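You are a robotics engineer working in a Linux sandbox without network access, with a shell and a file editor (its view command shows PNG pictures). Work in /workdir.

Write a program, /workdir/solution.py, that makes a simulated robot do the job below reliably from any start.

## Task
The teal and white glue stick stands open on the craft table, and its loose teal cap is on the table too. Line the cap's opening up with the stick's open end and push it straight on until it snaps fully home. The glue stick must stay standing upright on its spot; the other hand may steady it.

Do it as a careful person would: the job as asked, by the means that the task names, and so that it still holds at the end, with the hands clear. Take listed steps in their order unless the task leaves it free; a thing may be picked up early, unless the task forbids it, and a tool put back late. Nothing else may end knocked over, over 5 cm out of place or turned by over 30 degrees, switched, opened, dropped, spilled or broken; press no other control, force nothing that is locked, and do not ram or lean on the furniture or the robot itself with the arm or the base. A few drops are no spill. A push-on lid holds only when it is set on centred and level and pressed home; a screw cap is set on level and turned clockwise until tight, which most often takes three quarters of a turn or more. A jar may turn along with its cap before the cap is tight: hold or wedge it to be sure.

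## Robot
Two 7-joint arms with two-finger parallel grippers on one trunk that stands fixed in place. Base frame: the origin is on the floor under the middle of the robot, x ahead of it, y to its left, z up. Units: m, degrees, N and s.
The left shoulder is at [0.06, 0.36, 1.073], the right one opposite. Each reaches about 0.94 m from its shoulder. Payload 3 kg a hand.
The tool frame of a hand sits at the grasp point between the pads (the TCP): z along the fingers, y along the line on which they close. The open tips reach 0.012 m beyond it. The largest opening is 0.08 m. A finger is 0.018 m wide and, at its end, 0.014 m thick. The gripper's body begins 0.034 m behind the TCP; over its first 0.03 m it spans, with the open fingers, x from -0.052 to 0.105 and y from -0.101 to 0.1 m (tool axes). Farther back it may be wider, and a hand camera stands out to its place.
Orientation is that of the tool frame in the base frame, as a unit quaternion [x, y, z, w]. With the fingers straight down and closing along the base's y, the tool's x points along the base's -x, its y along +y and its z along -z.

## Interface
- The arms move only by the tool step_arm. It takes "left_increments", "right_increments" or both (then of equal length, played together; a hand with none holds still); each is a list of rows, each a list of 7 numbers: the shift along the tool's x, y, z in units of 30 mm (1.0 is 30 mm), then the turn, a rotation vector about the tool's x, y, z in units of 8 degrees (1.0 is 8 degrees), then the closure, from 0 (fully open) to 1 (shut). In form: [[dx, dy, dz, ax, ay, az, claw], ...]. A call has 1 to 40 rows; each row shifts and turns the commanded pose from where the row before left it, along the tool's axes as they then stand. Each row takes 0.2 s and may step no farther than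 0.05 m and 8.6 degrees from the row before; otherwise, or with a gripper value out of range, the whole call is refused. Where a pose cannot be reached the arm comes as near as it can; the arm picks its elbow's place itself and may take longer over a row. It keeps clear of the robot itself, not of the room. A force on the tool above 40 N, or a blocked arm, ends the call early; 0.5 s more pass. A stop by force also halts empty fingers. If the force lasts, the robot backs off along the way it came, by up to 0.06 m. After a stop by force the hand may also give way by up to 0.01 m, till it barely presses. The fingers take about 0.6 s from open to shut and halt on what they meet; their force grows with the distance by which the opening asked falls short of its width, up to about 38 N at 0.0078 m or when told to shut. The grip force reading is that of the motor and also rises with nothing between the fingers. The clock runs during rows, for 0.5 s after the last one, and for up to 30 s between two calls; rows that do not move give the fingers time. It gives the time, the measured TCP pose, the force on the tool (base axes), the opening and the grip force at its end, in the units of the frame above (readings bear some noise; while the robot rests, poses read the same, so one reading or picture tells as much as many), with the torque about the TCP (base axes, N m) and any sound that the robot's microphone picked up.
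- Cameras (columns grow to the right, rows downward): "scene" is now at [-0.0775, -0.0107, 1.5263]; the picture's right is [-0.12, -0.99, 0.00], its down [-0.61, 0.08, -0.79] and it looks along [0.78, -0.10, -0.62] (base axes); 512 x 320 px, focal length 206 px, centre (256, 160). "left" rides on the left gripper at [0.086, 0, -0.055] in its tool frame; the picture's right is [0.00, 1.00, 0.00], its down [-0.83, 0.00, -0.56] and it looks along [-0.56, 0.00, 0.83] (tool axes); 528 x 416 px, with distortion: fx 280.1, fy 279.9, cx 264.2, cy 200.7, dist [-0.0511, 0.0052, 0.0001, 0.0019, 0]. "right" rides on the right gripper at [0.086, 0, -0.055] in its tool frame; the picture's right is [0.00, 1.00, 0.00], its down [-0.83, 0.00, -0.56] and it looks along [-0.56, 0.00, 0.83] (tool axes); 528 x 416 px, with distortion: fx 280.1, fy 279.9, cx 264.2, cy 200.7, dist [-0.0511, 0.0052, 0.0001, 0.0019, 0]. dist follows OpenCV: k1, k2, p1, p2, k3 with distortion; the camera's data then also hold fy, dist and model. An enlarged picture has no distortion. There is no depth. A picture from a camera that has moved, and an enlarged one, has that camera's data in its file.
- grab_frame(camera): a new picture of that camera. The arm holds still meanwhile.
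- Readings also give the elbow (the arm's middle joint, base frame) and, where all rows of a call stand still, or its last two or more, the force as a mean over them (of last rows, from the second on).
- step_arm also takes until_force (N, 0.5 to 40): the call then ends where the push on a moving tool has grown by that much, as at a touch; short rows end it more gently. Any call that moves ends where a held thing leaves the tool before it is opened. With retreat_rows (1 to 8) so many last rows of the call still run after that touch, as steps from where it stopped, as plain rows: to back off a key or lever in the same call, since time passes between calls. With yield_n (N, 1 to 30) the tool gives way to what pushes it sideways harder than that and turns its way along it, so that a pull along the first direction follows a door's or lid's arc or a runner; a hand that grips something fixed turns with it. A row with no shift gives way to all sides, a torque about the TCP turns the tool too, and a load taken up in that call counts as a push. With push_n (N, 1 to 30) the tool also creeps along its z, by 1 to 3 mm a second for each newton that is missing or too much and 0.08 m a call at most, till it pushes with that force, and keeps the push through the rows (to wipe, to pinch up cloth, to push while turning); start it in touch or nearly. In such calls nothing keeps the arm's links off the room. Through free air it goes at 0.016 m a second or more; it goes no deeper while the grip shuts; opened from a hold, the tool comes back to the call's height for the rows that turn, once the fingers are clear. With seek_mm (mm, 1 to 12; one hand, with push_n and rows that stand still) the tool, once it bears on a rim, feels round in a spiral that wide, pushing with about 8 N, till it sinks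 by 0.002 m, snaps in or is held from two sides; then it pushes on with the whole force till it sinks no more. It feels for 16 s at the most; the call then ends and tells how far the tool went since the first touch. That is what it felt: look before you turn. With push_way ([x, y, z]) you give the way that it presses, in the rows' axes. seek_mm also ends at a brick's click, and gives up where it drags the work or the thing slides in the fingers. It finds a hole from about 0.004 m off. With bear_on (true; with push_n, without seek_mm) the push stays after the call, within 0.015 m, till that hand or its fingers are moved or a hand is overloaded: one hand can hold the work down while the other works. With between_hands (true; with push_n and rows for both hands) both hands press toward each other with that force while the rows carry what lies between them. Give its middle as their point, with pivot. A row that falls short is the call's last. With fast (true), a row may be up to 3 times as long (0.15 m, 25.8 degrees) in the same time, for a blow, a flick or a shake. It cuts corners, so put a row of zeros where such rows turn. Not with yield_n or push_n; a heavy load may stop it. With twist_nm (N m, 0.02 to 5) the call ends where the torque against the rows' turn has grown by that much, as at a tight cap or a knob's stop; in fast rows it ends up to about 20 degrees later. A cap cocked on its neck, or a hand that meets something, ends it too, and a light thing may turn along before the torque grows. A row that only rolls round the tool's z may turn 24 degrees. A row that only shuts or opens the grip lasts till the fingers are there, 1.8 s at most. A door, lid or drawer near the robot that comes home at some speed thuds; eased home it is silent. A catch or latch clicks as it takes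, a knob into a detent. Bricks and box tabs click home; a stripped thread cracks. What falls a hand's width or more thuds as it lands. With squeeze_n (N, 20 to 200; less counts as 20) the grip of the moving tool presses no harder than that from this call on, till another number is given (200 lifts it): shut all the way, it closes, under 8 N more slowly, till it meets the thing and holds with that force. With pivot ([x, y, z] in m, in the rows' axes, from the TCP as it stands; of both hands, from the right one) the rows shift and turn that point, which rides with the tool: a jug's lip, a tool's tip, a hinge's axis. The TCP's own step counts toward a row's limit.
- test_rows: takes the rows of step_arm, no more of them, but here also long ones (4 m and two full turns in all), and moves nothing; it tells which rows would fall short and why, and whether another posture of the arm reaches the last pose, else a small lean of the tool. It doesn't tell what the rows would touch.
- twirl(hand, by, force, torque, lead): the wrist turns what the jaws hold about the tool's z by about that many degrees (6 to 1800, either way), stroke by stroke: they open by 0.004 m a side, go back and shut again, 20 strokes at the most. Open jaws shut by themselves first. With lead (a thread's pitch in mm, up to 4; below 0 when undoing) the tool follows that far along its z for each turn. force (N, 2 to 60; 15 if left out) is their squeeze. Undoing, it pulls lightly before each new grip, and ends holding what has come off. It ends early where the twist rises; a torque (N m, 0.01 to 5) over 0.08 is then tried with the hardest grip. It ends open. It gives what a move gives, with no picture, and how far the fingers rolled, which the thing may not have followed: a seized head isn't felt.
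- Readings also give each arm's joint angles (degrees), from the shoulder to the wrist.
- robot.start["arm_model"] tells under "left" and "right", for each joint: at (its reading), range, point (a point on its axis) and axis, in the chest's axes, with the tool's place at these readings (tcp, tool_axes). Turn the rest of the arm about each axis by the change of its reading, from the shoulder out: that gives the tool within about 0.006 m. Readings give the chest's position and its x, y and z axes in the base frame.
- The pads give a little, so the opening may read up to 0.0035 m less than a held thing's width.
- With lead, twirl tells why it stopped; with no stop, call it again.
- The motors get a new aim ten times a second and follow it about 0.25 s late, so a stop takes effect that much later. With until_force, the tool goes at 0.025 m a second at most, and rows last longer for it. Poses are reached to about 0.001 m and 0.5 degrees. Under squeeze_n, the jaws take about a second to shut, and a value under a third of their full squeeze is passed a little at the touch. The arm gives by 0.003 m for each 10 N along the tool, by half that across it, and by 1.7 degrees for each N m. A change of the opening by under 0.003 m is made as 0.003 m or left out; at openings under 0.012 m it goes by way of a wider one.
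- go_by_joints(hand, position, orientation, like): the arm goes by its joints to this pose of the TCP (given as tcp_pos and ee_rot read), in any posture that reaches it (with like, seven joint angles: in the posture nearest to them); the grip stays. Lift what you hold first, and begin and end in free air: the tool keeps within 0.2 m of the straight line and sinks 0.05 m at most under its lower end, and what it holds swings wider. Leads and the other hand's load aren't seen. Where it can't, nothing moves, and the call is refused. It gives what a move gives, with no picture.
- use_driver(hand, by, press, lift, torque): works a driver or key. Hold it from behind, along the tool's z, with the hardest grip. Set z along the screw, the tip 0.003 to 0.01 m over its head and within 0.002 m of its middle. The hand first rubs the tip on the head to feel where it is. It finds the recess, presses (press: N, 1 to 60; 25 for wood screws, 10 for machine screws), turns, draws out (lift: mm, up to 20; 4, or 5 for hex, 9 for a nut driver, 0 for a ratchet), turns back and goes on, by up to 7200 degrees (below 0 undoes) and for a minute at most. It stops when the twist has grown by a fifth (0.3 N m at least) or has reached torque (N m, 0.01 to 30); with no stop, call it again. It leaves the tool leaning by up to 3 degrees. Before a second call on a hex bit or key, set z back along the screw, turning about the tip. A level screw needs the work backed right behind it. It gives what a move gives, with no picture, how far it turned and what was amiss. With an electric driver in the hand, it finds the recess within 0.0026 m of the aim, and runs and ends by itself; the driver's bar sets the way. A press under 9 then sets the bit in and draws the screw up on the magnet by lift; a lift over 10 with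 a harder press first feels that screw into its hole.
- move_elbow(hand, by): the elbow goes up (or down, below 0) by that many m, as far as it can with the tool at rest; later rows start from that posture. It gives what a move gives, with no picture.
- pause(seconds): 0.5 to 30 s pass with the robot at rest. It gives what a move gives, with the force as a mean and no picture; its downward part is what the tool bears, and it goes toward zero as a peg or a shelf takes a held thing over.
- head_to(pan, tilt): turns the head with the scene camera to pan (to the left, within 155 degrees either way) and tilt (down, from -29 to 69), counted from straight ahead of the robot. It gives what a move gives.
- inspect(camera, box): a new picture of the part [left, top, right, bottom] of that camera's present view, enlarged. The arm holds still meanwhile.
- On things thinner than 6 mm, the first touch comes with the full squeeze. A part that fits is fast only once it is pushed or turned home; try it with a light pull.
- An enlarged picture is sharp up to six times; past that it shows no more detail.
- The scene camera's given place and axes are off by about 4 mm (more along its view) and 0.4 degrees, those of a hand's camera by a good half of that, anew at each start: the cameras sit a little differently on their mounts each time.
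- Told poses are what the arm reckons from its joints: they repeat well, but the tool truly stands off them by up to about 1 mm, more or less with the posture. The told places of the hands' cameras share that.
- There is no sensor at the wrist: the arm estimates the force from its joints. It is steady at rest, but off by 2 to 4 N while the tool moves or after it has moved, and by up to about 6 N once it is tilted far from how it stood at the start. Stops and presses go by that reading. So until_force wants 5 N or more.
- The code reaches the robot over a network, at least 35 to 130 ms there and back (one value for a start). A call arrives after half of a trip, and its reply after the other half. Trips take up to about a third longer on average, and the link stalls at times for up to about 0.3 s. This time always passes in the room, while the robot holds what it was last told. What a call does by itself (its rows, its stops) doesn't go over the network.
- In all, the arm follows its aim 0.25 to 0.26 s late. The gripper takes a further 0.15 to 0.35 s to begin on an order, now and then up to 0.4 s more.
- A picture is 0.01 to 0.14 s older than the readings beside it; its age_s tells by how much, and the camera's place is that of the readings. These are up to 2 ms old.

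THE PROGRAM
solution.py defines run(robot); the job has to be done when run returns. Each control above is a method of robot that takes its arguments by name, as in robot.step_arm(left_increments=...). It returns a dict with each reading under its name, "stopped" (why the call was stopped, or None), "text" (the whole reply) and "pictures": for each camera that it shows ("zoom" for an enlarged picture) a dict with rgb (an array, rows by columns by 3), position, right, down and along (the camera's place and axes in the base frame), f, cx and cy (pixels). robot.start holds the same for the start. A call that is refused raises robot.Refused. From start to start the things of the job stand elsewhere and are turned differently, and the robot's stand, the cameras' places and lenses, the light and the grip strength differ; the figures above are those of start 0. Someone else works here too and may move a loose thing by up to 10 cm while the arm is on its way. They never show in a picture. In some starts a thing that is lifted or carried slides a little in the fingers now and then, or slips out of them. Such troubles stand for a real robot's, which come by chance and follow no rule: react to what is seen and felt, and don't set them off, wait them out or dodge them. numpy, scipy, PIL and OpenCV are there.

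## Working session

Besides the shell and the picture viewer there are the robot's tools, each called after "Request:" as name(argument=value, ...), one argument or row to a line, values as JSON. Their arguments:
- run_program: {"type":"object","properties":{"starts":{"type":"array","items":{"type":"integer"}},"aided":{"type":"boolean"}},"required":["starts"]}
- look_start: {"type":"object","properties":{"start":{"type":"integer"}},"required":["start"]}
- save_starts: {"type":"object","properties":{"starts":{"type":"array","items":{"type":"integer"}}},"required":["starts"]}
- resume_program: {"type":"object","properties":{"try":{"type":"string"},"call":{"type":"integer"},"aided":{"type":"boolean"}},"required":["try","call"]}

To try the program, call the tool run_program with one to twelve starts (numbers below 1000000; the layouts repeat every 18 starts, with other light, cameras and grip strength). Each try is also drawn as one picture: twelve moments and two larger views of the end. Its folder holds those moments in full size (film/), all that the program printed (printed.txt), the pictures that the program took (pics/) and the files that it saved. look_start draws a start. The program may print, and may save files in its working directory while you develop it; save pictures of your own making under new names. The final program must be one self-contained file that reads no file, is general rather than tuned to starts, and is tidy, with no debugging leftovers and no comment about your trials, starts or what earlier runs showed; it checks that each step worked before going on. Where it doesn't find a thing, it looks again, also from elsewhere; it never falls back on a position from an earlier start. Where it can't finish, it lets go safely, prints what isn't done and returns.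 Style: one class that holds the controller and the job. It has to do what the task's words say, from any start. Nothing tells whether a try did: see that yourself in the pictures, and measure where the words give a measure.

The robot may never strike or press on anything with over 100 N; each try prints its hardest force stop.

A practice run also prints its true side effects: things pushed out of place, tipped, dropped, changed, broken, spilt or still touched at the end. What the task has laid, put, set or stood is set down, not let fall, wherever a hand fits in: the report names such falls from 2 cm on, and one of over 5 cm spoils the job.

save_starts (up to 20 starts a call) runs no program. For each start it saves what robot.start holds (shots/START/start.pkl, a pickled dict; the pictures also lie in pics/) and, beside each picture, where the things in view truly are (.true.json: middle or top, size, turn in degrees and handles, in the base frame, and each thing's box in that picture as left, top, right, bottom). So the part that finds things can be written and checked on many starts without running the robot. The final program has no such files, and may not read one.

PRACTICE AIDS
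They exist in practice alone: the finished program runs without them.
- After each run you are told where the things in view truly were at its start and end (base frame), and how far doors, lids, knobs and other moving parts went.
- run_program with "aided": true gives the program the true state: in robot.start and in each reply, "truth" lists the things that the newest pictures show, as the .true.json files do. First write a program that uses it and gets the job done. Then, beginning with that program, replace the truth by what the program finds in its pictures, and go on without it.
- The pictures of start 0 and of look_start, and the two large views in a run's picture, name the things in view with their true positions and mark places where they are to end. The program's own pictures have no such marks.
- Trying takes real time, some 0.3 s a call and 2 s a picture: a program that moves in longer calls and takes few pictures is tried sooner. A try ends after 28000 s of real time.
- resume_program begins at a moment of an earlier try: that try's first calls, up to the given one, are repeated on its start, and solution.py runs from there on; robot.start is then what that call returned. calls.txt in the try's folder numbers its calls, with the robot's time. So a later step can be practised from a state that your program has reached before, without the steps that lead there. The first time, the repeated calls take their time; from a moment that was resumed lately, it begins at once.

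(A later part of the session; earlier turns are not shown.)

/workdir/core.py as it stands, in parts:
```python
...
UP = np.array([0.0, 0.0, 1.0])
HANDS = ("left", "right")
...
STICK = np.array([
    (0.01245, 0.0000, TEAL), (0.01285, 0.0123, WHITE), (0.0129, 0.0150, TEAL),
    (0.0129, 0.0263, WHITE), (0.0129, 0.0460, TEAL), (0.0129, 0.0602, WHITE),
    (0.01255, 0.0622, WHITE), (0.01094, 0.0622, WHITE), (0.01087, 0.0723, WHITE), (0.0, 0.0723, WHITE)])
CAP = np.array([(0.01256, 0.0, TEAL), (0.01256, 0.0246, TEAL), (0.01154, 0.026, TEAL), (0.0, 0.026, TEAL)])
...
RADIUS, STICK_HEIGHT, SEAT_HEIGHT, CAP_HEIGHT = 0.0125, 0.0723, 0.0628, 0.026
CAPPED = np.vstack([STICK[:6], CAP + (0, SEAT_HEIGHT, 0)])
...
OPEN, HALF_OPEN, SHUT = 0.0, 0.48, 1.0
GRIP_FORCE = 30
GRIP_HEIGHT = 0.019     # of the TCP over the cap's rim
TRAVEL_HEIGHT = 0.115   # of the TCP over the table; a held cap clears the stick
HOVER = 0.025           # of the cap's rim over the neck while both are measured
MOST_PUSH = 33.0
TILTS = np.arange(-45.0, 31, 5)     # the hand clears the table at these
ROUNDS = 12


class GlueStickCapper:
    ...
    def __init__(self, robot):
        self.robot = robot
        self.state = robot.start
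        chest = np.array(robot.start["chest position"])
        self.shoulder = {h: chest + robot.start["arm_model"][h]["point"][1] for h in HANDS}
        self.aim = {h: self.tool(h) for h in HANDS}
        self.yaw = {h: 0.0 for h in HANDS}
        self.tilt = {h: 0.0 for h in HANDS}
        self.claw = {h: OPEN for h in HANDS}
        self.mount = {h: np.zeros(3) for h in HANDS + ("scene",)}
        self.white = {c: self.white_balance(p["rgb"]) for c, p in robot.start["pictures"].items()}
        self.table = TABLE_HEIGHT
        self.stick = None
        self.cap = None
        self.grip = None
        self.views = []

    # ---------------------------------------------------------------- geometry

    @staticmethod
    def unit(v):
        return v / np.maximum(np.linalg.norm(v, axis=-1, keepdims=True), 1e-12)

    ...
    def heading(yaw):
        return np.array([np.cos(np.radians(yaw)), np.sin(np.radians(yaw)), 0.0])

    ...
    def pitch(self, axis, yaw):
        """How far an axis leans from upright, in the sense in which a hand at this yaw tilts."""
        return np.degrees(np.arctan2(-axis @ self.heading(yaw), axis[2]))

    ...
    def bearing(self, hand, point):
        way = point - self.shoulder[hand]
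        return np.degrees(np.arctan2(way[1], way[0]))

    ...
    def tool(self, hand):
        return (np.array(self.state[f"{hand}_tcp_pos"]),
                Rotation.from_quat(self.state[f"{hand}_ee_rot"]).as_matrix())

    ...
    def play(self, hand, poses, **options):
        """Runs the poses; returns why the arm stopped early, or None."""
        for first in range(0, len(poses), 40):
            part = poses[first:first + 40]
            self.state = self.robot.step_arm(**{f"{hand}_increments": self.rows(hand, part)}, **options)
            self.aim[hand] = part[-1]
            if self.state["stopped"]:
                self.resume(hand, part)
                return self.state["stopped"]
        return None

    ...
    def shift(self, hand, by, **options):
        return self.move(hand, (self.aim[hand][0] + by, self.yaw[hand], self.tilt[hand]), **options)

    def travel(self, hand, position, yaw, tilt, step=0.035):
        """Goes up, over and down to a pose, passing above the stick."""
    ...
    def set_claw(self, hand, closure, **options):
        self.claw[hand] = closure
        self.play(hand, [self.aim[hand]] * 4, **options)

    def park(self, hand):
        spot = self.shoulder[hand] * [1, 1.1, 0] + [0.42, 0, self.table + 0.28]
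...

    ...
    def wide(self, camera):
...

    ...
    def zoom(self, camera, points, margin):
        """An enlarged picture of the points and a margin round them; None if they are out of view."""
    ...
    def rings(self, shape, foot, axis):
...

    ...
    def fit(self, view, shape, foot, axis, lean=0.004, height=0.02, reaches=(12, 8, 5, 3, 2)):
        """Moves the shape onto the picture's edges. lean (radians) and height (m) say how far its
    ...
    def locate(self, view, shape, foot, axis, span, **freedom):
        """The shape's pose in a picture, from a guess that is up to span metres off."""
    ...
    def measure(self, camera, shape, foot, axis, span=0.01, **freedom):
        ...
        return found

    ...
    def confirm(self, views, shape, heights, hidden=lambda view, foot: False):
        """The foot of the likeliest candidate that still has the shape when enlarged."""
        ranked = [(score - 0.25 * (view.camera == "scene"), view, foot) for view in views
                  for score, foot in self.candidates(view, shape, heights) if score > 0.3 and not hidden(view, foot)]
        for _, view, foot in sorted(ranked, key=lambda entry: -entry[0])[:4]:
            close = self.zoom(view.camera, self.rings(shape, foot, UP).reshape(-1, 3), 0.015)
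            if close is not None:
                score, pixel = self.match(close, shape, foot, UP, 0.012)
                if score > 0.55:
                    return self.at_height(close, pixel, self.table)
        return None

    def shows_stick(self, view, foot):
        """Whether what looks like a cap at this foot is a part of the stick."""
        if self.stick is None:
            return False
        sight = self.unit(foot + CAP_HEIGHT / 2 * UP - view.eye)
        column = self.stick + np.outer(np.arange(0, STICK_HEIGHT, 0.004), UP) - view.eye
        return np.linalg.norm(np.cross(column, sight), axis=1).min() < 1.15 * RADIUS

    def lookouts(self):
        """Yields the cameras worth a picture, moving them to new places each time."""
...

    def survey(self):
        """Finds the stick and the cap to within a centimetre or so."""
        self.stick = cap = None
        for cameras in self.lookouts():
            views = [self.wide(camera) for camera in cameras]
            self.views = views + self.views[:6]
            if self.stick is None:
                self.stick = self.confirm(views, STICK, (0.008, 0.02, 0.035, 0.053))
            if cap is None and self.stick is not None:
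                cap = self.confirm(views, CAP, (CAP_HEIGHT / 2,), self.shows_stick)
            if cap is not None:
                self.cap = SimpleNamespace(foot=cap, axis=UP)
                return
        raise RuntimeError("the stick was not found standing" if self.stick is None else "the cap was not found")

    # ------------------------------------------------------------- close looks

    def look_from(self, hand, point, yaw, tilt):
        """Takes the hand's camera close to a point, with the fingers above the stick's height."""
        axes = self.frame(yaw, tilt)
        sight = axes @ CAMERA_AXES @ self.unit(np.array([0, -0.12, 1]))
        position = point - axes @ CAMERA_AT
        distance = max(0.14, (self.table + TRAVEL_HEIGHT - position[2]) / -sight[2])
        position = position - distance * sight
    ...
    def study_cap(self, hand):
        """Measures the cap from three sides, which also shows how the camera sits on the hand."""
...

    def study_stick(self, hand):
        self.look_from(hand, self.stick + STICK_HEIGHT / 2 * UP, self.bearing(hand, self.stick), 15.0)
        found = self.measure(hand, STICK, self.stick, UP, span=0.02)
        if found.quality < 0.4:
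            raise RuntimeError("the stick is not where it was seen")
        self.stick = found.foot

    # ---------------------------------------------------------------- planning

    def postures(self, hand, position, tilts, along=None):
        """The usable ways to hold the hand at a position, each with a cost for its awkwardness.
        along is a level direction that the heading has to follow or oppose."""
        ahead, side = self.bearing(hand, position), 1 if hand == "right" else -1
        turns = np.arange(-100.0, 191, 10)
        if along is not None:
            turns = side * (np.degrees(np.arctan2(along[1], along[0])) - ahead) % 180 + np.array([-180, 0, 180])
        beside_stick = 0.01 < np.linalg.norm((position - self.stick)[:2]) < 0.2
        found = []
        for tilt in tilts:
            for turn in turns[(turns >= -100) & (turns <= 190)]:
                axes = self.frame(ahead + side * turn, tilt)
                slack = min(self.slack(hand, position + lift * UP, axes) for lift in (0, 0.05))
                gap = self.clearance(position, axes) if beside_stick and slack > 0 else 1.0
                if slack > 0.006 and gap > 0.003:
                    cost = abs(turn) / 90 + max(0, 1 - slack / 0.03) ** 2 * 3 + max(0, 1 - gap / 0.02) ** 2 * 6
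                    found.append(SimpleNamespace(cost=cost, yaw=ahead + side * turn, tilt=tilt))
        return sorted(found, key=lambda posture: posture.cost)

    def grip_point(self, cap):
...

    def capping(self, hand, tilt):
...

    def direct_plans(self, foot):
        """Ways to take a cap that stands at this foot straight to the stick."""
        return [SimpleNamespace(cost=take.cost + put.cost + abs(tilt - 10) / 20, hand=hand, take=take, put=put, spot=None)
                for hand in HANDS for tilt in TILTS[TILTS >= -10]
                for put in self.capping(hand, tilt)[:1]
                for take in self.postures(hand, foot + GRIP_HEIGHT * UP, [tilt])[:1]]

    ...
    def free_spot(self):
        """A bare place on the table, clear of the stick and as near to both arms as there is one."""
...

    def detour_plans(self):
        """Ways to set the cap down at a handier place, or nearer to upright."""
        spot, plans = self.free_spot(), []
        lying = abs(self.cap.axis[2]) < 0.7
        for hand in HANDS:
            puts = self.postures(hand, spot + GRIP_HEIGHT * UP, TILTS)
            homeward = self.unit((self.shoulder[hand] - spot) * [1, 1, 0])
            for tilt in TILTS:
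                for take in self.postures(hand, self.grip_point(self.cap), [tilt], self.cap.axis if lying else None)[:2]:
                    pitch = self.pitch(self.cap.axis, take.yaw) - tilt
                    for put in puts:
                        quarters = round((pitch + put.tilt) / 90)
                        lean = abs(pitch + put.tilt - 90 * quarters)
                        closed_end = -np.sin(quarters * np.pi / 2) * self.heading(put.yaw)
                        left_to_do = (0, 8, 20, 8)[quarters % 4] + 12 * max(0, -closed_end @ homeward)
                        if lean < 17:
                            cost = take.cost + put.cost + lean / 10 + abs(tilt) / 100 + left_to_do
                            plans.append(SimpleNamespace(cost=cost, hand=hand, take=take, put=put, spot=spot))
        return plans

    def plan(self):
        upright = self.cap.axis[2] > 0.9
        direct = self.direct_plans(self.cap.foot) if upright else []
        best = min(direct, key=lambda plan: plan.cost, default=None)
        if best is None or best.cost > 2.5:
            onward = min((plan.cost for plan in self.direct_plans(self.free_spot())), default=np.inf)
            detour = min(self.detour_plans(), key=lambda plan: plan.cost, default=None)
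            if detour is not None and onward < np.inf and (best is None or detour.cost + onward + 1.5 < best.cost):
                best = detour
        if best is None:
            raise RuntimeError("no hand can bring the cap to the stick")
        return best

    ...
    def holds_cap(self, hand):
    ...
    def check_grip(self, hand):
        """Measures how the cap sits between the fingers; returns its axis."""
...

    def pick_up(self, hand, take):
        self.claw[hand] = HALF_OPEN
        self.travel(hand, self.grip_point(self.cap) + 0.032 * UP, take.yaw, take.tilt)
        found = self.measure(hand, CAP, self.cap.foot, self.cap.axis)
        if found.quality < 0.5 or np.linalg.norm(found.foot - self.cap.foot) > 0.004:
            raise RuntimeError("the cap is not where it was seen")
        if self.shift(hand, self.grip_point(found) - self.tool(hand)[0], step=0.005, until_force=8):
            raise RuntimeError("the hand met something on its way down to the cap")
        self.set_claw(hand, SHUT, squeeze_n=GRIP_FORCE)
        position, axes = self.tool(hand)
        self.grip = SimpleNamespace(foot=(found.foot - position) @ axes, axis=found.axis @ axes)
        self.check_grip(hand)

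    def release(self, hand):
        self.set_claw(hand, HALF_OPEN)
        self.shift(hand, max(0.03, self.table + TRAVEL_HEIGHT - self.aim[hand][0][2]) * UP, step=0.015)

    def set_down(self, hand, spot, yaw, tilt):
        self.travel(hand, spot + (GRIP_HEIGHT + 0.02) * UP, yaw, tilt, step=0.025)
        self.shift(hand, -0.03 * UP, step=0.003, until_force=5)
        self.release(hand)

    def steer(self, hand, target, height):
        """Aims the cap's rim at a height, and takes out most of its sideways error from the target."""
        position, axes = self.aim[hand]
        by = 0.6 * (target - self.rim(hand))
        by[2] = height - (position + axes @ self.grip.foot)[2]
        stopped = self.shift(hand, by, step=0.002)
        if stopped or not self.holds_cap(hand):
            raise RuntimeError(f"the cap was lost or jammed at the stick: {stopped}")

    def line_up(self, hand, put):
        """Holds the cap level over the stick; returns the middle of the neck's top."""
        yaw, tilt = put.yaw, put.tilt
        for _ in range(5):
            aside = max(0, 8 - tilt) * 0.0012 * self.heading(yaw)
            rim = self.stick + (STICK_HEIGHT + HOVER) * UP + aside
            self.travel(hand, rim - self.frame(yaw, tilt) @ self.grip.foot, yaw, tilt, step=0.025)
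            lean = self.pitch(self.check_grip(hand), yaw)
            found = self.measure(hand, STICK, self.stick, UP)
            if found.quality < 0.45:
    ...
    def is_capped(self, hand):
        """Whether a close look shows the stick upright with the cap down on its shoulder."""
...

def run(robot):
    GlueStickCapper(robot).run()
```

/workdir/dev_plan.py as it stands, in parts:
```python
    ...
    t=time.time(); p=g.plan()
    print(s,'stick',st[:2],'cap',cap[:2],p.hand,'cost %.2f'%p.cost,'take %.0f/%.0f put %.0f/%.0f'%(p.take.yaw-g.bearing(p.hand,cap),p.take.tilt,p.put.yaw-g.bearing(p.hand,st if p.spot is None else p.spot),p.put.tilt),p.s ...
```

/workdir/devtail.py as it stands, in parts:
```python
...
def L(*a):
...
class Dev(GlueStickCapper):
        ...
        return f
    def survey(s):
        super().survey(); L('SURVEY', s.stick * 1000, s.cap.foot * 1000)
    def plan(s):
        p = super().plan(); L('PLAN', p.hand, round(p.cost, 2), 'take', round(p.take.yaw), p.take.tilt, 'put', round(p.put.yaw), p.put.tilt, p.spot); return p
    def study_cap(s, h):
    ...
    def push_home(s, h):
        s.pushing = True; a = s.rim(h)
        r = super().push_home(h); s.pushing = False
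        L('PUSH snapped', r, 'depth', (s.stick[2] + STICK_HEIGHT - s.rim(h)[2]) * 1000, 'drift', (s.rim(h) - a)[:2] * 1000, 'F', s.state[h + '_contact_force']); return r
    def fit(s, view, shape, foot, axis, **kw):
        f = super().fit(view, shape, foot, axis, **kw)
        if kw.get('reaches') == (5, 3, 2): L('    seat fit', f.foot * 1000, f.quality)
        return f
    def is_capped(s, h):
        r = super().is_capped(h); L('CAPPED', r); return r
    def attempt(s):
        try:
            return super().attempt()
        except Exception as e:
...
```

```bash
cd /workdir && python3 - <<'EOF'
s=open('core.py').read()

s=s.replace("MOST_PUSH = 33.0\n","MOST_PUSH = 30.0\n")
s=s.replace('''ROUNDS = 12
''','''NUDGES = ((0, 0), (0, 0), (1, 0), (-1, 0), (0, 0), (0, 1), (0, -1), (2, 0), (-2, 0), (1, 1), (-1, -1), (1, -1), (-1, 1))
ROUNDS = 16
''')
s=s.replace('''        self.views = []
''','''        self.views = []
        self.snapped = False
        self.presses = 0
''',1)
s=s.replace('''            self.aim[hand] = part[-1]
            if self.state["stopped"]:''','''            self.aim[hand] = part[-1]
            self.snapped |= "snap" in str(self.state.get("heard"))
            if self.state["stopped"]:''')
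s=s.replace("                if score > 0.55:\n","                if score > (0.45 if shape is CAP else 0.55):\n")

a=s.index('    def survey(self)'); b=s.index('    # ------------------------------------------------------------- close looks')
s=s[:a]+'''    def survey(self, with_cap=True):
        """Finds the stick, and the cap on the table, to within a centimetre or so."""
        stick = None
        for cameras in self.lookouts():
            views = [self.wide(camera) for camera in cameras]
            self.views = views + self.views[:9]
            if stick is None:
                stick = self.confirm(views, STICK, (0.008, 0.02, 0.035, 0.053))
            if stick is None:
                continue
            self.stick = stick
            if not with_cap:
                return
            foot = self.confirm(self.views[:len(views)], CAP, (CAP_HEIGHT / 2,), self.shows_stick)
            if foot is not None:
                self.cap = SimpleNamespace(foot=foot, axis=UP)
                return
        raise RuntimeError("the stick was not found standing" if stick is None else "the cap was not found")

'''.replace("self.views[:len(views)]","views")+s[b:]
s=s.replace('''        if self.stick is None:
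            return False
        sight = self.unit(foot''','''        sight = self.unit(foot''')

s=s.replace('''    # ---------------------------------------------------------------- planning
''','''    def cap_on_stick(self, hand):
        """The cap, if a close look shows it on top of the upright stick; otherwise None."""
        for turn, tilt in ((0, 25.0), (30, 15.0)):
            self.look_from(hand, self.stick + SEAT_HEIGHT * UP, self.bearing(hand, self.stick) + turn, tilt)
            view = self.zoom(hand, self.rings(CAPPED, self.stick, UP).reshape(-1, 3), 0.015)
            stick = max((self.locate(view, shape, self.stick, UP, 0.01, lean=0.05) for shape in (CAPPED, STICK)),
                        key=lambda found: found.quality)
            cap = max((self.fit(view, CAP, stick.foot + height * UP, UP) for height in (SEAT_HEIGHT, STICK_HEIGHT)),
                      key=lambda found: found.quality)
            if stick.quality > 0.35 and stick.axis[2] > 0.995 and cap.quality > 0.55:
                self.stick = stick.foot
                return cap
        return None

    # ---------------------------------------------------------------- planning
''')

s=s.replace('''        along is a level direction that the heading has to follow or oppose."""''','''        along is a level direction that the heading has to follow or cross."""''')
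s=s.replace('''- ahead) % 180 + np.array([-180, 0, 180])''','''- ahead) % 90 + np.arange(-180, 181, 90)''')
s=s.replace('''found.append(SimpleNamespace(cost=cost, yaw=ahead + side * turn, tilt=tilt))''','''found.append(SimpleNamespace(cost=cost, yaw=ahead + side * turn, tilt=tilt, axes=axes))''')

a=s.index('    def detour_plans'); b=s.index('    def plan(self)')
s=s[:a]+'''    def detour_plans(self):
        """Ways to set the cap down at a handier place, or nearer to upright."""
        spot, plans = self.free_spot(), []
        along = self.cap.axis if abs(self.cap.axis[2]) < 0.7 else None
        for hand in HANDS:
            puts = self.postures(hand, spot + GRIP_HEIGHT * UP, TILTS)
            homeward = self.unit((self.shoulder[hand] - spot) * [1, 1, 0])
            for take in self.postures(hand, self.grip_point(self.cap), TILTS, along) if puts else ():
                axis = np.array([put.axes for put in puts]) @ (self.cap.axis @ take.axes)
                quarters = np.arccos(axis[:, 2].clip(-1, 1)) / (np.pi / 2)
                lean = 90 * np.abs(quarters - quarters.round())
                left_to_do = 10 * quarters.round() + 12 * (quarters.round() == 1) * (-axis @ homeward).clip(0)
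                costs = np.array([put.cost for put in puts]) + left_to_do + np.where(lean < 17, lean / 10, np.inf)
                cost = take.cost + abs(take.tilt) / 100 + costs.min()
                plans.append(SimpleNamespace(cost=cost, hand=hand, take=take, put=puts[costs.argmin()], spot=spot))
        return [plan for plan in plans if plan.cost < np.inf]

'''+s[b:]
# direct plans no longer carry a put posture
s=s.replace('''        return [SimpleNamespace(cost=take.cost + put.cost + abs(tilt - 10) / 20, hand=hand, take=take, put=put, spot=None)''','''        return [SimpleNamespace(cost=take.cost + put.cost + abs(tilt - 10) / 20, hand=hand, take=take, spot=None)''')

a=s.index('    def pick_up(self'); b=s.index('def run(robot)')
s=s[:a]+'''    def pick_up(self, hand, take):
        self.claw[hand] = HALF_OPEN
        self.travel(hand, self.grip_point(self.cap) + 0.032 * UP, take.yaw, take.tilt)
        found = self.measure(hand, CAP, self.cap.foot, self.cap.axis, span=0.004)
        if found.quality < 0.4 or np.linalg.norm(found.foot - self.cap.foot) > 0.005:
            raise RuntimeError("the cap is not where it was seen")
        if self.shift(hand, self.grip_point(found) - self.tool(hand)[0], step=0.005, until_force=8):
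            raise RuntimeError("the hand met something on its way down to the cap")
        self.set_claw(hand, SHUT, squeeze_n=GRIP_FORCE)
        position, axes = self.tool(hand)
        self.grip = SimpleNamespace(foot=(found.foot - position) @ axes, axis=found.axis @ axes)
        if not self.holds_cap(hand):
            raise RuntimeError("the fingers did not close on the cap")

    def release(self, hand):
        self.set_claw(hand, HALF_OPEN)
        rise = self.table + TRAVEL_HEIGHT + 0.01 - self.aim[hand][0][2]
        if rise > 0:
            self.shift(hand, rise * UP, step=0.015)

    def set_down(self, hand, spot, put):
        self.travel(hand, spot + (GRIP_HEIGHT + 0.025) * UP, put.yaw, put.tilt, step=0.025)
        self.shift(hand, -0.035 * UP, step=0.003, until_force=5)
        self.release(hand)

    def on_neck(self, hand):
        way = self.rim(hand) - self.stick
        return self.holds_cap(hand) and np.hypot(way[0], way[1]) < 0.006 and way[2] < STICK_HEIGHT - 0.002

    def steer(self, hand, target, height):
        """Aims the cap's rim at a height, and takes out most of its sideways error from the target."""
        position, axes = self.aim[hand]
        by = 0.6 * (target - self.rim(hand))
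        by[2] = height - (position + axes @ self.grip.foot)[2]
        stopped = self.shift(hand, by, step=0.002)
        if stopped or not self.holds_cap(hand):
            raise RuntimeError(f"the cap was lost or jammed at the stick: {stopped}")

    def line_up(self, hand):
        """Holds the cap level over the stick and measures both; returns the middle of the neck's top."""
        tilt = self.tilt[hand]
        for _ in range(6):
            postures = self.capping(hand, tilt)
            if not postures or not -20 < tilt < 45:
                break
            put = postures[0]
            rim = self.stick + (STICK_HEIGHT + HOVER) * UP + max(0, 8 - tilt) * 0.0012 * self.heading(put.yaw)
            self.travel(hand, rim - put.axes @ self.grip.foot, put.yaw, tilt, step=0.025)
            lean = self.pitch(self.check_grip(hand), put.yaw)
            found = self.measure(hand, STICK, self.stick, UP, span=0.015)
            if found.quality < 0.45:
                self.survey(with_cap=False)
                continue
            moved, self.stick = np.linalg.norm(found.foot - self.stick), found.foot
            if abs(lean) < 1.2 and moved < 0.005:
                return self.stick + STICK_HEIGHT * UP
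            tilt -= lean * (abs(lean) >= 1.2)
        raise RuntimeError("the cap cannot be lined up with the stick in this grip")

    def slip_over(self, hand):
        """Lowers the cap lightly onto the neck, a little aside each time, until it goes over it."""
        for forward, sideways in NUDGES:
            mouth = self.line_up(hand)
            target = mouth + 0.0005 * (forward * self.heading(self.yaw[hand]) + sideways * self.heading(self.yaw[hand] + 90))
            self.shift(hand, target + 0.007 * UP - self.rim(hand), step=0.005)
            for gap in (0.0045, 0.0035, 0.0025, 0.0017, 0.001):
                self.steer(hand, target, mouth[2] + gap)
                if np.linalg.norm((target - self.rim(hand))[:2]) < 0.0003:
                    target = self.rim(hand)
                    break
            self.steer(hand, target, mouth[2] - 0.0035)
            if self.snapped or self.on_neck(hand):
                return
            self.shift(hand, 0.012 * UP, step=0.004)
        raise RuntimeError("the cap does not go over the neck")

    def push_home(self, hand):
        """Presses straight down, a little harder each step, until the cap snaps; then eases off."""
        rest = self.state[f"{hand}_contact_force"][2]
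        start, unloaded = self.rim(hand), self.aim[hand][0]
        self.presses += 1
        for depth in np.arange(0.002, 0.036, 0.002):
            if self.snapped or self.state[f"{hand}_contact_force"][2] - min(rest, 3.0) > MOST_PUSH:
                break
            self.steer(hand, start, start[2] - depth)
        self.shift(hand, np.r_[unloaded[:2], self.tool(hand)[0][2]] - self.aim[hand][0], step=0.002)

    def let_go(self):
        """Leaves both hands empty, with the cap on the stick's neck or standing on the table."""
        for hand in HANDS:
            if self.claw[hand] != SHUT:
                continue
            self.shift(hand, self.tool(hand)[0] - self.aim[hand][0], step=0.002)
            if self.holds_cap(hand) and not (self.snapped or self.on_neck(hand)):
                lean = self.pitch(self.aim[hand][1] @ self.grip.axis, self.yaw[hand])
                tilt = np.clip(self.tilt[hand] - (lean + 45) % 90 + 45, TILTS[0], TILTS[-1])
                places = [(spot, put) for spot in (self.free_spot(), self.cap.foot * [1, 1, 0] + self.table * UP)
                          for put in self.postures(hand, spot + GRIP_HEIGHT * UP, [tilt])]
                if not places:
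                    raise RuntimeError("there is no place to set the cap down")
                self.set_down(hand, *places[0])
            else:
                self.release(hand)

    # ----------------------------------------------------------------- the job

    def clear_way(self, hand):
        self.park(HANDS[1 - HANDS.index(hand)])

    def fetch_cap(self):
        """Finds the cap on the table and picks it up; returns the plan for it."""
        self.survey()
        hand = self.plan().hand
        for _ in HANDS:
            self.clear_way(hand)
            self.study_cap(hand)
            if np.linalg.norm(self.stick - self.cap.foot) < 0.22:
                self.study_stick(hand)
            plan = self.plan()
            if plan.hand == hand:
                break
            hand = plan.hand
        self.clear_way(hand)
        self.pick_up(hand, plan.take)
        return plan

    def next_step(self):
        """Looks how things stand and does what comes next; True once the job is seen to be done."""
        self.let_go()
        hand = min(HANDS, key=lambda h: np.inf if self.stick is None else np.linalg.norm(self.aim[h][0] - self.stick))
        was_at_stick = self.grip is not None and np.linalg.norm((self.aim[hand][0] - self.stick)[:2]) < 0.08
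        take = SimpleNamespace(yaw=self.yaw[hand], tilt=self.tilt[hand])
        cap = self.cap_on_stick(hand) if self.snapped or was_at_stick else None
        if cap is None:
            self.snapped = False
            plan = self.fetch_cap()
            hand = plan.hand
            if plan.spot is not None:
                self.set_down(hand, plan.spot, plan.put)
                return False
        elif self.snapped and cap.foot[2] - self.stick[2] < SEAT_HEIGHT + 0.0015:
            return True
        else:
            self.snapped, self.cap = False, cap
            self.pick_up(hand, take)
        if not self.on_neck(hand):
            self.slip_over(hand)
        self.push_home(hand)
        self.release(hand)
        return False

    def run(self):
        done = False
        for _ in range(ROUNDS):
            try:
                done = self.next_step()
            except (RuntimeError, self.robot.Refused) as setback:
                print(f"Setback: {setback}")
            if done:
                break
        try:
            self.let_go()
            for hand in HANDS:
                self.park(hand)
        except (RuntimeError, self.robot.Refused) as setback:
            print(f"Not done: the hands are not clear ({setback}).")
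        print("The cap is snapped home and the stick stands." if done else "Not done: the cap was not seen and heard to go home.")


'''+s[b:]
open('core.py','w').write(s)

d=open('devtail.py').read()
d=d.replace('''    def survey(s):
        super().survey(); L('SURVEY', s.stick * 1000, s.cap.foot * 1000)''','''    def survey(s, **k):
        super().survey(**k); L('SURVEY', s.stick * 1000, s.cap.foot * 1000)''')
d=d.replace("""'put', round(p.put.yaw), p.put.tilt, p.spot)""","""'' if p.spot is None else ('put', round(p.put.yaw), float(p.put.tilt), p.spot.round(3)))""")
d=d.replace("""L('PUSH snapped', r,""","""L('PUSH snapped', s.snapped,""")
d=d.replace('''    def is_capped(s, h):
        r = super().is_capped(h); L('CAPPED', r); return r
    def attempt(s):
        try:
            return super().attempt()''','''    def cap_on_stick(s, h):
        r = super().cap_on_stick(h); L('CAPPED', r and ((r.foot - s.stick) * 1000).round(2), r and round(r.quality, 2)); return r
    def next_step(s):
        s.pushing = False
        try:
            return super().next_step()''')
d=d.replace('''        if kw.get('reaches') == (5, 3, 2): L('    seat fit', f.foot * 1000, f.quality)''','''        if not kw and shape is CAP and foot[2] > 0.81: L('    seat fit', f.foot * 1000, f.quality)''')
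open('devtail.py','w').write(d)
EOF
sed -i 's/p.put.yaw-g.bearing(p.hand,st if p.spot is None else p.spot),p.put.tilt/0,0/' dev_plan.py; python3 dev_plan.py | cut -c1-150; cat core.py devtail.py > solution.py
```

```text
0 stick [ 0.65  -0.119] cap [ 0.78 -0.1 ] right cost 0.11 take 10/10 put 0/0 None 0.04 free [0.67 0.02 0.76]
1 stick [ 0.733 -0.073] cap [ 0.78 -0.1 ] right cost 2.04 take -20/-5 put 0/0 None 0.04 free [0.67 0.06 0.76]
2 stick [0.633 0.131] cap [ 0.78 -0.1 ] right cost 0.00 take 0/10 put 0/0 None 0.04 free [ 0.67 -0.02  0.76]
3 stick [0.794 0.344] cap [ 0.78 -0.1 ] left cost 1.06 take 0/30 put 0/0 None 0.03 free [0.65 0.   0.76]
4 stick [0.812 0.077] cap [ 0.78 -0.15] right cost 1.20 take 0/30 put 0/0 None 0.03 free [0.67 0.   0.76]
5 stick [ 0.722 -0.057] cap [ 0.78 -0.05] right cost 2.19 take 10/0 put 0/0 None 0.05 free [0.67 0.08 0.76]
6 stick [0.816 0.299] cap [ 0.78 -0.1 ] left cost 1.06 take 0/30 put 0/0 None 0.03 free [0.67 0.   0.76]
7 stick [0.79  0.226] cap [ 0.78 -0.1 ] left cost 1.06 take 0/30 put 0/0 None 0.03 free [0.65 0.   0.76]
8 stick [0.887 0.17 ] cap [ 0.78 -0.15] right cost 0.00 take 0/0 put 0/0 [6.50000000e-01 2.77555756e-16 7.60000000e-01] 0.36 free [0.65 0.   0.76]
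9 stick [0.751 0.152] cap [ 0.78 -0.15] right cost 0.98 take 0/25 put 0/0 None 0.03 free [0.65 0.   0.76]
10 stick [0.813 0.104] cap [ 0.78 -0.15] right cost 0.00 take 0/0 put 0/0 [6.70000000e-01 2.77555756e-16 7.60000000e-01] 0.44 free [0.67 0.   0.76]
11 stick [ 0.646 -0.046] cap [ 0.73 -0.1 ] right cost 0.16 take -10/10 put 0/0 None 0.04 free [0.61 0.1  0.76]
12 stick [ 0.713 -0.082] cap [ 0.78 -0.1 ] right cost 0.79 take 0/0 put 0/0 None 0.04 free [0.71 0.06 0.76]
13 stick [0.841 0.292] cap [ 0.78 -0.1 ] left cost 1.05 take 0/30 put 0/0 None 0.03 free [0.67 0.   0.76]
14 stick [0.62  0.156] cap [ 0.78 -0.15] right cost 0.00 take 0/10 put 0/0 None 0.03 free [0.67 0.   0.76]
15 stick [ 0.848 -0.102] cap [ 0.78 -0.05] right cost 0.41 take -10/15 put 0/0 None 0.03 free [0.67 0.   0.76]
16 stick [0.707 0.269] cap [ 0.73 -0.05] left cost 0.00 take 0/10 put 0/0 None 0.03 free [0.61 0.   0.76]
17 stick [0.827 0.264] cap [ 0.73 -0.05] left cost 0.00 take 0/10 put 0/0 None 0.03 free [0.61 0.   0.76]
```

Request:
run_program(
  starts=[18,20,22,23,27,28,29,30,31,32,33,35],
)

```text
start 18: the program ran to its end; ended at 60 s after 51 calls; force stops 0; side effects: none; picture: runs/009_start18/film.png
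truly, at the start (base frame, m): teal glue stick middle [0.65, -0.119, 0.796], turned 94.0 degrees; teal glue stick knob middle [0.65, -0.119, 0.767], turned to -0.0 degrees (shut 0.0, open 540.0); glue stick cap middle [0.78, -0.1, 0.773], turned -90.0 degrees; middle table drawer middle [0.77, 0.0, 0.66], slid to 0.0 (shut 0.0, open 0.32); green paper offcut middle [0.885, 0.275, 0.761], its own corners [[0.865, 0.304, 0.761], [0.895, 0.241, 0.762], [0.905, 0.246, 0.762], [0.876, 0.309, 0.761]], 100% lying open
truly, at the end (base frame, m): teal glue stick middle [0.649, -0.119, 0.796], turned 94.0 degrees; glue stick cap middle [0.649, -0.119, 0.836], turned -98.0 degrees; teal glue stick knob middle [0.649, -0.119, 0.767], turned to -0.0 degrees (shut 0.0, open 540.0)
truly, parts that move: teal glue stick knob turns from 0 (shut) to 540 (open) degrees: -0 at the start, -0 to -0 on the way, -0 at the end; middle table drawer slides from 0 (shut) to 320 (open) mm: 0 at the start, 0 to 0 on the way, 0 at the end; right table drawer slides from 0 (shut) to 320 (open) mm: 0 at the start, 0 to 0 on the way, 0 at the end
The cap is snapped home and the stick stands.

start 20: the program ran to its end; ended at 86 s after 78 calls; force stops 0; side effects: none; picture: runs/009_start20/film.png
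truly, at the start (base frame, m): teal glue stick middle [0.633, 0.131, 0.796], turned -20.0 degrees; teal glue stick knob middle [0.633, 0.131, 0.767], turned to -0.0 degrees (shut 0.0, open 540.0); glue stick cap middle [0.78, -0.1, 0.773], turned -90.0 degrees; green paper offcut middle [0.885, 0.275, 0.761], its own corners [[0.865, 0.304, 0.761], [0.895, 0.241, 0.762], [0.905, 0.246, 0.762], [0.876, 0.309, 0.761]], 100% lying open; pink paper offcut middle [0.935, 0.285, 0.761], its own corners [[0.941, 0.313, 0.761], [0.913, 0.266, 0.761], [0.93, 0.256, 0.761], [0.957, 0.304, 0.761]], 100% lying open; middle table drawer middle [0.77, 0.0, 0.66], slid to 0.0 (shut 0.0, open 0.32)
truly, at the end (base frame, m): teal glue stick middle [0.633, 0.131, 0.796], turned -20.0 degrees; glue stick cap middle [0.633, 0.131, 0.836], turned -70.0 degrees; teal glue stick knob middle [0.633, 0.131, 0.767], turned to -0.0 degrees (shut 0.0, open 540.0)
truly, parts that move: teal glue stick knob turns from 0 (shut) to 540 (open) degrees: -0 at the start, -0 to -0 on the way, -0 at the end; middle table drawer slides from 0 (shut) to 320 (open) mm: 0 at the start, 0 to 0 on the way, 0 at the end; right table drawer slides from 0 (shut) to 320 (open) mm: 0 at the start, 0 to 0 on the way, 0 at the end; left table drawer slides from 0 (shut) to 320 (open) mm: -0 at the start, -0 to -0 on the way, -0 at the end
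The cap is snapped home and the stick stands.

start 22: the program ran to its end; ended at 49 s after 40 calls; force stops 0; side effects: none; picture: runs/009_start22/film.png
truly, at the start (base frame, m): teal glue stick middle [0.812, 0.077, 0.796], turned -108.0 degrees; glue stick cap middle [0.78, -0.15, 0.773], turned -90.0 degrees; lamp head middle [0.934, 0.307, 1.208], turned to 0.0 degrees (shut 0.0, open 45.0); teal glue stick knob middle [0.812, 0.077, 0.767], turned to -0.0 degrees (shut 0.0, open 540.0); green paper offcut middle [0.885, 0.225, 0.761], its own corners [[0.865, 0.254, 0.761], [0.895, 0.191, 0.762], [0.906, 0.196, 0.762], [0.876, 0.259, 0.761]], 100% lying open; middle table drawer middle [0.77, -0.05, 0.66], slid to 0.0 (shut 0.0, open 0.32); pink paper offcut middle [0.935, 0.235, 0.761], its own corners [[0.941, 0.263, 0.761], [0.913, 0.216, 0.761], [0.93, 0.206, 0.761], [0.957, 0.254, 0.761]], 100% lying open; red mechanical pencil middle [1.003, -0.237, 0.764], turned 114.0 degrees; pink woven strip middle [0.925, 0.365, 0.76], its own corners [[0.904, 0.444, 0.76], [0.921, 0.283, 0.76], [0.946, 0.286, 0.76], [0.929, 0.447, 0.76]], 100% lying open; folded white sheet middle [0.964, -0.062, 0.762], its own corners [[1.017, 0.051, 0.76], [1.057, -0.153, 0.76], [1.056, -0.154, 0.761], [1.013, 0.052, 0.761]], 52% lying open
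truly, at the end (base frame, m): teal glue stick middle [0.811, 0.077, 0.796], turned -108.0 degrees
truly, parts that move: lamp head turns from 0 (shut) to 45 (open) degrees: 0 at the start, 0 to 0 on the way, 0 at the end; teal glue stick knob turns from 0 (shut) to 540 (open) degrees: -0 at the start, -0 to -0 on the way, -0 at the end; middle table drawer slides from 0 (shut) to 320 (open) mm: 0 at the start, 0 to 0 on the way, 0 at the end; pencil button slides from 0 (shut) to 2 (open) mm: -0 at the start, -0 to -0 on the way, -0 at the end; right table drawer slides from 0 (shut) to 320 (open) mm: 0 at the start, 0 to 0 on the way, 0 at the end
The cap is snapped home and the stick stands.

start 23: the program ran to its end; ended at 51 s after 43 calls; force stops 0; side effects: none; picture: runs/009_start23/film.png
truly, at the start (base frame, m): teal glue stick middle [0.722, -0.057, 0.796], turned -135.0 degrees; teal glue stick knob middle [0.722, -0.057, 0.767], turned to -0.0 degrees (shut 0.0, open 540.0); glue stick cap middle [0.78, -0.05, 0.773], turned -90.0 degrees
truly, at the end (base frame, m): teal glue stick middle [0.721, -0.058, 0.796], turned -135.0 degrees
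truly, parts that move: teal glue stick knob turns from 0 (shut) to 540 (open) degrees: -0 at the start, -0 to -0 on the way, -0 at the end; middle table drawer slides from 0 (shut) to 320 (open) mm: 0 at the start, 0 to 0 on the way, 0 at the end; right table drawer slides from 0 (shut) to 320 (open) mm: 0 at the start, 0 to 0 on the way, 0 at the end
The cap is snapped home and the stick stands.

start 27: the program ran to its end; ended at 61 s after 50 calls; force stops 0; side effects: none; picture: runs/009_start27/film.png
truly, at the start (base frame, m): teal glue stick middle [0.751, 0.152, 0.796], turned 75.0 degrees; teal glue stick knob middle [0.751, 0.152, 0.767], turned to -0.0 degrees (shut 0.0, open 540.0); glue stick cap middle [0.78, -0.15, 0.773], turned -90.0 degrees; lamp head middle [0.934, 0.307, 1.208], turned to 0.0 degrees (shut 0.0, open 45.0)
truly, at the end (base frame, m): teal glue stick middle [0.751, 0.152, 0.796], turned 75.0 degrees; glue stick cap middle [0.751, 0.152, 0.836], turned -70.0 degrees
truly, parts that move: teal glue stick knob turns from 0 (shut) to 540 (open) degrees: -0 at the start, -0 to -0 on the way, -0 at the end; lamp head turns from 0 (shut) to 45 (open) degrees: 0 at the start, 0 to 0 on the way, 0 at the end; middle table drawer slides from 0 (shut) to 320 (open) mm: 0 at the start, 0 to 0 on the way, 0 at the end; right table drawer slides from 0 (shut) to 320 (open) mm: 0 at the start, 0 to 0 on the way, 0 at the end; left table drawer slides from 0 (shut) to 320 (open) mm: -0 at the start, -0 to -0 on the way, -0 at the end
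The cap is snapped home and the stick stands.

start 28: the program ran to its end; ended at 203 s after 185 calls; force stops 0; side effects: none; picture: runs/009_start28/film.png
truly, at the start (base frame, m): teal glue stick middle [0.813, 0.104, 0.796], turned -175.0 degrees; lamp head middle [0.934, 0.307, 1.208], turned to 0.0 degrees (shut 0.0, open 45.0); teal glue stick knob middle [0.813, 0.104, 0.767], turned to -0.0 degrees (shut 0.0, open 540.0); green paper offcut middle [0.885, 0.225, 0.761], its own corners [[0.865, 0.254, 0.761], [0.895, 0.191, 0.762], [0.906, 0.196, 0.762], [0.876, 0.259, 0.761]], 100% lying open; glue stick cap middle [0.78, -0.15, 0.773], turned -90.0 degrees
truly, at the end (base frame, m): teal glue stick middle [0.814, 0.104, 0.796], turned -175.0 degrees
truly, parts that move: lamp head turns from 0 (shut) to 45 (open) degrees: 0 at the start, 0 to 0 on the way, 0 at the end; teal glue stick knob turns from 0 (shut) to 540 (open) degrees: -0 at the start, -0 to -0 on the way, -0 at the end; middle table drawer slides from 0 (shut) to 320 (open) mm: 0 at the start, 0 to 0 on the way, 0 at the end; right table drawer slides from 0 (shut) to 320 (open) mm: 0 at the start, 0 to 0 on the way, 0 at the end; left table drawer slides from 0 (shut) to 320 (open) mm: -0 at the start, -0 to -0 on the way, -0 at the end
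Setback: the cap does not go over the neck
The cap is snapped home and the stick stands.

start 29: the program ran to its end; ended at 76 s after 70 calls; force stops 0; side effects: none; picture: runs/009_start29/film.png
truly, at the start (base frame, m): teal glue stick middle [0.646, -0.046, 0.796], turned 165.0 degrees; teal glue stick knob middle [0.646, -0.046, 0.767], turned to -0.0 degrees (shut 0.0, open 540.0); glue stick cap middle [0.73, -0.1, 0.773], turned -90.0 degrees; green paper offcut middle [0.835, 0.275, 0.761], its own corners [[0.815, 0.304, 0.761], [0.845, 0.241, 0.762], [0.855, 0.246, 0.762], [0.826, 0.309, 0.761]], 100% lying open
truly, at the end (base frame, m): teal glue stick middle [0.645, -0.046, 0.796], turned 165.0 degrees; glue stick cap middle [0.645, -0.046, 0.836], turned -73.0 degrees; lamp head middle [0.884, 0.357, 1.208], turned to 0.0 degrees (shut 0.0, open 45.0)
truly, parts that move: teal glue stick knob turns from 0 (shut) to 540 (open) degrees: -0 at the start, -0 to -0 on the way, -0 at the end; middle table drawer slides from 0 (shut) to 320 (open) mm: 0 at the start, 0 to 0 on the way, 0 at the end; right table drawer slides from 0 (shut) to 320 (open) mm: 0 at the start, 0 to 0 on the way, 0 at the end; lamp head turns from 0 (shut) to 45 (open) degrees: 0 at the start, 0 to 0 on the way, 0 at the end
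The cap is snapped home and the stick stands.

start 30: the program ran to its end; ended at 50 s after 41 calls; force stops 0; side effects: none; picture: runs/009_start30/film.png
truly, at the start (base frame, m): teal glue stick middle [0.713, -0.082, 0.796], turned -8.0 degrees; teal glue stick knob middle [0.713, -0.082, 0.767], turned to -0.0 degrees (shut 0.0, open 540.0)
truly, at the end (base frame, m): teal glue stick middle [0.713, -0.081, 0.796], turned -8.0 degrees; glue stick cap middle [0.713, -0.081, 0.836], turned -82.0 degrees
truly, parts that move: teal glue stick knob turns from 0 (shut) to 540 (open) degrees: -0 at the start, -0 to -0 on the way, -0 at the end; middle table drawer slides from 0 (shut) to 320 (open) mm: 0 at the start, 0 to 0 on the way, 0 at the end; right table drawer slides from 0 (shut) to 320 (open) mm: 0 at the start, 0 to 0 on the way, 0 at the end
The cap is snapped home and the stick stands.

start 31: the program ran to its end; ended at 67 s after 50 calls; force stops 0; side effects: none; picture: runs/009_start31/film.png
truly, at the start (base frame, m): teal glue stick middle [0.841, 0.292, 0.796], turned 61.0 degrees; teal glue stick knob middle [0.841, 0.292, 0.767], turned to -0.0 degrees (shut 0.0, open 540.0); glue stick cap middle [0.78, -0.1, 0.773], turned -90.0 degrees; lamp head middle [0.934, 0.357, 1.208], turned to 0.0 degrees (shut 0.0, open 45.0); green paper offcut middle [0.885, 0.275, 0.761], its own corners [[0.865, 0.304, 0.761], [0.895, 0.241, 0.762], [0.905, 0.246, 0.762], [0.876, 0.309, 0.761]], 100% lying open; pink woven strip middle [0.925, 0.415, 0.76], its own corners [[0.904, 0.495, 0.76], [0.921, 0.333, 0.76], [0.946, 0.336, 0.76], [0.929, 0.497, 0.76]], 100% lying open; left table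 drawer middle [0.77, 0.49, 0.66], slid to -0.0 (shut 0.0, open 0.32); pink paper offcut middle [0.935, 0.285, 0.761], its own corners [[0.941, 0.313, 0.761], [0.913, 0.266, 0.761], [0.93, 0.256, 0.761], [0.957, 0.304, 0.761]], 100% lying open
truly, at the end (base frame, m): teal glue stick middle [0.841, 0.292, 0.796], turned 62.0 degrees; glue stick cap middle [0.841, 0.292, 0.836], turned -63.0 degrees
truly, parts that move: teal glue stick knob turns from 0 (shut) to 540 (open) degrees: -0 at the start, -0 to -0 on the way, -0 at the end; lamp head turns from 0 (shut) to 45 (open) degrees: 0 at the start, 0 to 0 on the way, 0 at the end; left table drawer slides from 0 (shut) to 320 (open) mm: -0 at the start, -0 to -0 on the way, -0 at the end; middle table drawer slides from 0 (shut) to 320 (open) mm: 0 at the start, 0 to 0 on the way, 0 at the end; pencil button slides from 0 (shut) to 2 (open) mm: -0 at the start, -0 to -0 on the way, -0 at the end; right table drawer slides from 0 (shut) to 320 (open) mm: 0 at the start, 0 to 0 on the way, 0 at the end
The cap is snapped home and the stick stands.

start 32: the program ran to its end; ended at 45 s after 36 calls; force stops 0; side effects: none; picture: runs/009_start32/film.png
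truly, at the start (base frame, m): teal glue stick middle [0.62, 0.156, 0.796], turned 73.0 degrees; teal glue stick knob middle [0.62, 0.156, 0.767], turned to -0.0 degrees (shut 0.0, open 540.0); glue stick cap middle [0.78, -0.15, 0.773], turned -90.0 degrees
truly, at the end (base frame, m): teal glue stick middle [0.62, 0.155, 0.796], turned 73.0 degrees; glue stick cap middle [0.62, 0.155, 0.836], turned -64.0 degrees; teal glue stick knob middle [0.62, 0.155, 0.767], turned to -0.0 degrees (shut 0.0, open 540.0)
truly, parts that move: teal glue stick knob turns from 0 (shut) to 540 (open) degrees: -0 at the start, -0 to -0 on the way, -0 at the end; middle table drawer slides from 0 (shut) to 320 (open) mm: 0 at the start, 0 to 0 on the way, 0 at the end; right table drawer slides from 0 (shut) to 320 (open) mm: 0 at the start, 0 to 0 on the way, 0 at the end; left table drawer slides from 0 (shut) to 320 (open) mm: -0 at the start, -0 to -0 on the way, -0 at the end
The cap is snapped home and the stick stands.

start 33: the program ran to its end; ended at 60 s after 51 calls; force stops 0; side effects: none; picture: runs/009_start33/film.png
truly, at the start (base frame, m): teal glue stick middle [0.848, -0.102, 0.796], turned -104.0 degrees; glue stick cap middle [0.78, -0.05, 0.773], turned -90.0 degrees
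truly, at the end (base frame, m): teal glue stick middle [0.848, -0.102, 0.796], turned -103.0 degrees
truly, parts that move: teal glue stick knob turns from 0 (shut) to 540 (open) degrees: -0 at the start, -0 to -0 on the way, -0 at the end; middle table drawer slides from 0 (shut) to 320 (open) mm: 0 at the start, 0 to 0 on the way, 0 at the end; right table drawer slides from 0 (shut) to 320 (open) mm: 0 at the start, 0 to 0 on the way, 0 at the end; orange clamp grip turns from 0 (shut) to 32 (open) degrees: -0 at the start, -0 to -0 on the way, -0 at the end; pencil button slides from 0 (shut) to 2 (open) mm: -0 at the start, -0 to -0 on the way, -0 at the end
The cap is snapped home and the stick stands.

start 35: the program ran to its end; ended at 68 s after 53 calls; force stops 0; side effects: none; picture: runs/009_start35/film.png
truly, at the start (base frame, m): teal glue stick middle [0.827, 0.264, 0.796], turned 5.0 degrees; glue stick cap middle [0.73, -0.05, 0.773], turned -90.0 degrees; teal glue stick knob middle [0.827, 0.264, 0.767], turned to -0.0 degrees (shut 0.0, open 540.0); lamp head middle [0.884, 0.407, 1.208], turned to 0.0 degrees (shut 0.0, open 45.0); green paper offcut middle [0.835, 0.325, 0.761], its own corners [[0.815, 0.354, 0.761], [0.845, 0.291, 0.762], [0.856, 0.296, 0.762], [0.826, 0.359, 0.761]], 100% lying open
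truly, at the end (base frame, m): teal glue stick middle [0.827, 0.263, 0.796], turned 5.0 degrees; glue stick cap middle [0.827, 0.263, 0.836], turned -66.0 degrees; lamp head middle [0.884, 0.407, 1.208], turned to 0.0 degrees (shut 0.0, open 45.0)
truly, parts that move: teal glue stick knob turns from 0 (shut) to 540 (open) degrees: -0 at the start, -0 to -0 on the way, -0 at the end; lamp head turns from 0 (shut) to 45 (open) degrees: 0 at the start, 0 to 0 on the way, 0 at the end; middle table drawer slides from 0 (shut) to 320 (open) mm: 0 at the start, 0 to 0 on the way, 0 at the end; right table drawer slides from 0 (shut) to 320 (open) mm: 0 at the start, 0 to 0 on the way, 0 at the end; left table drawer slides from 0 (shut) to 320 (open) mm: -0 at the start, -0 to -0 on the way, -0 at the end
The cap is snapped home and the stick stands.
```

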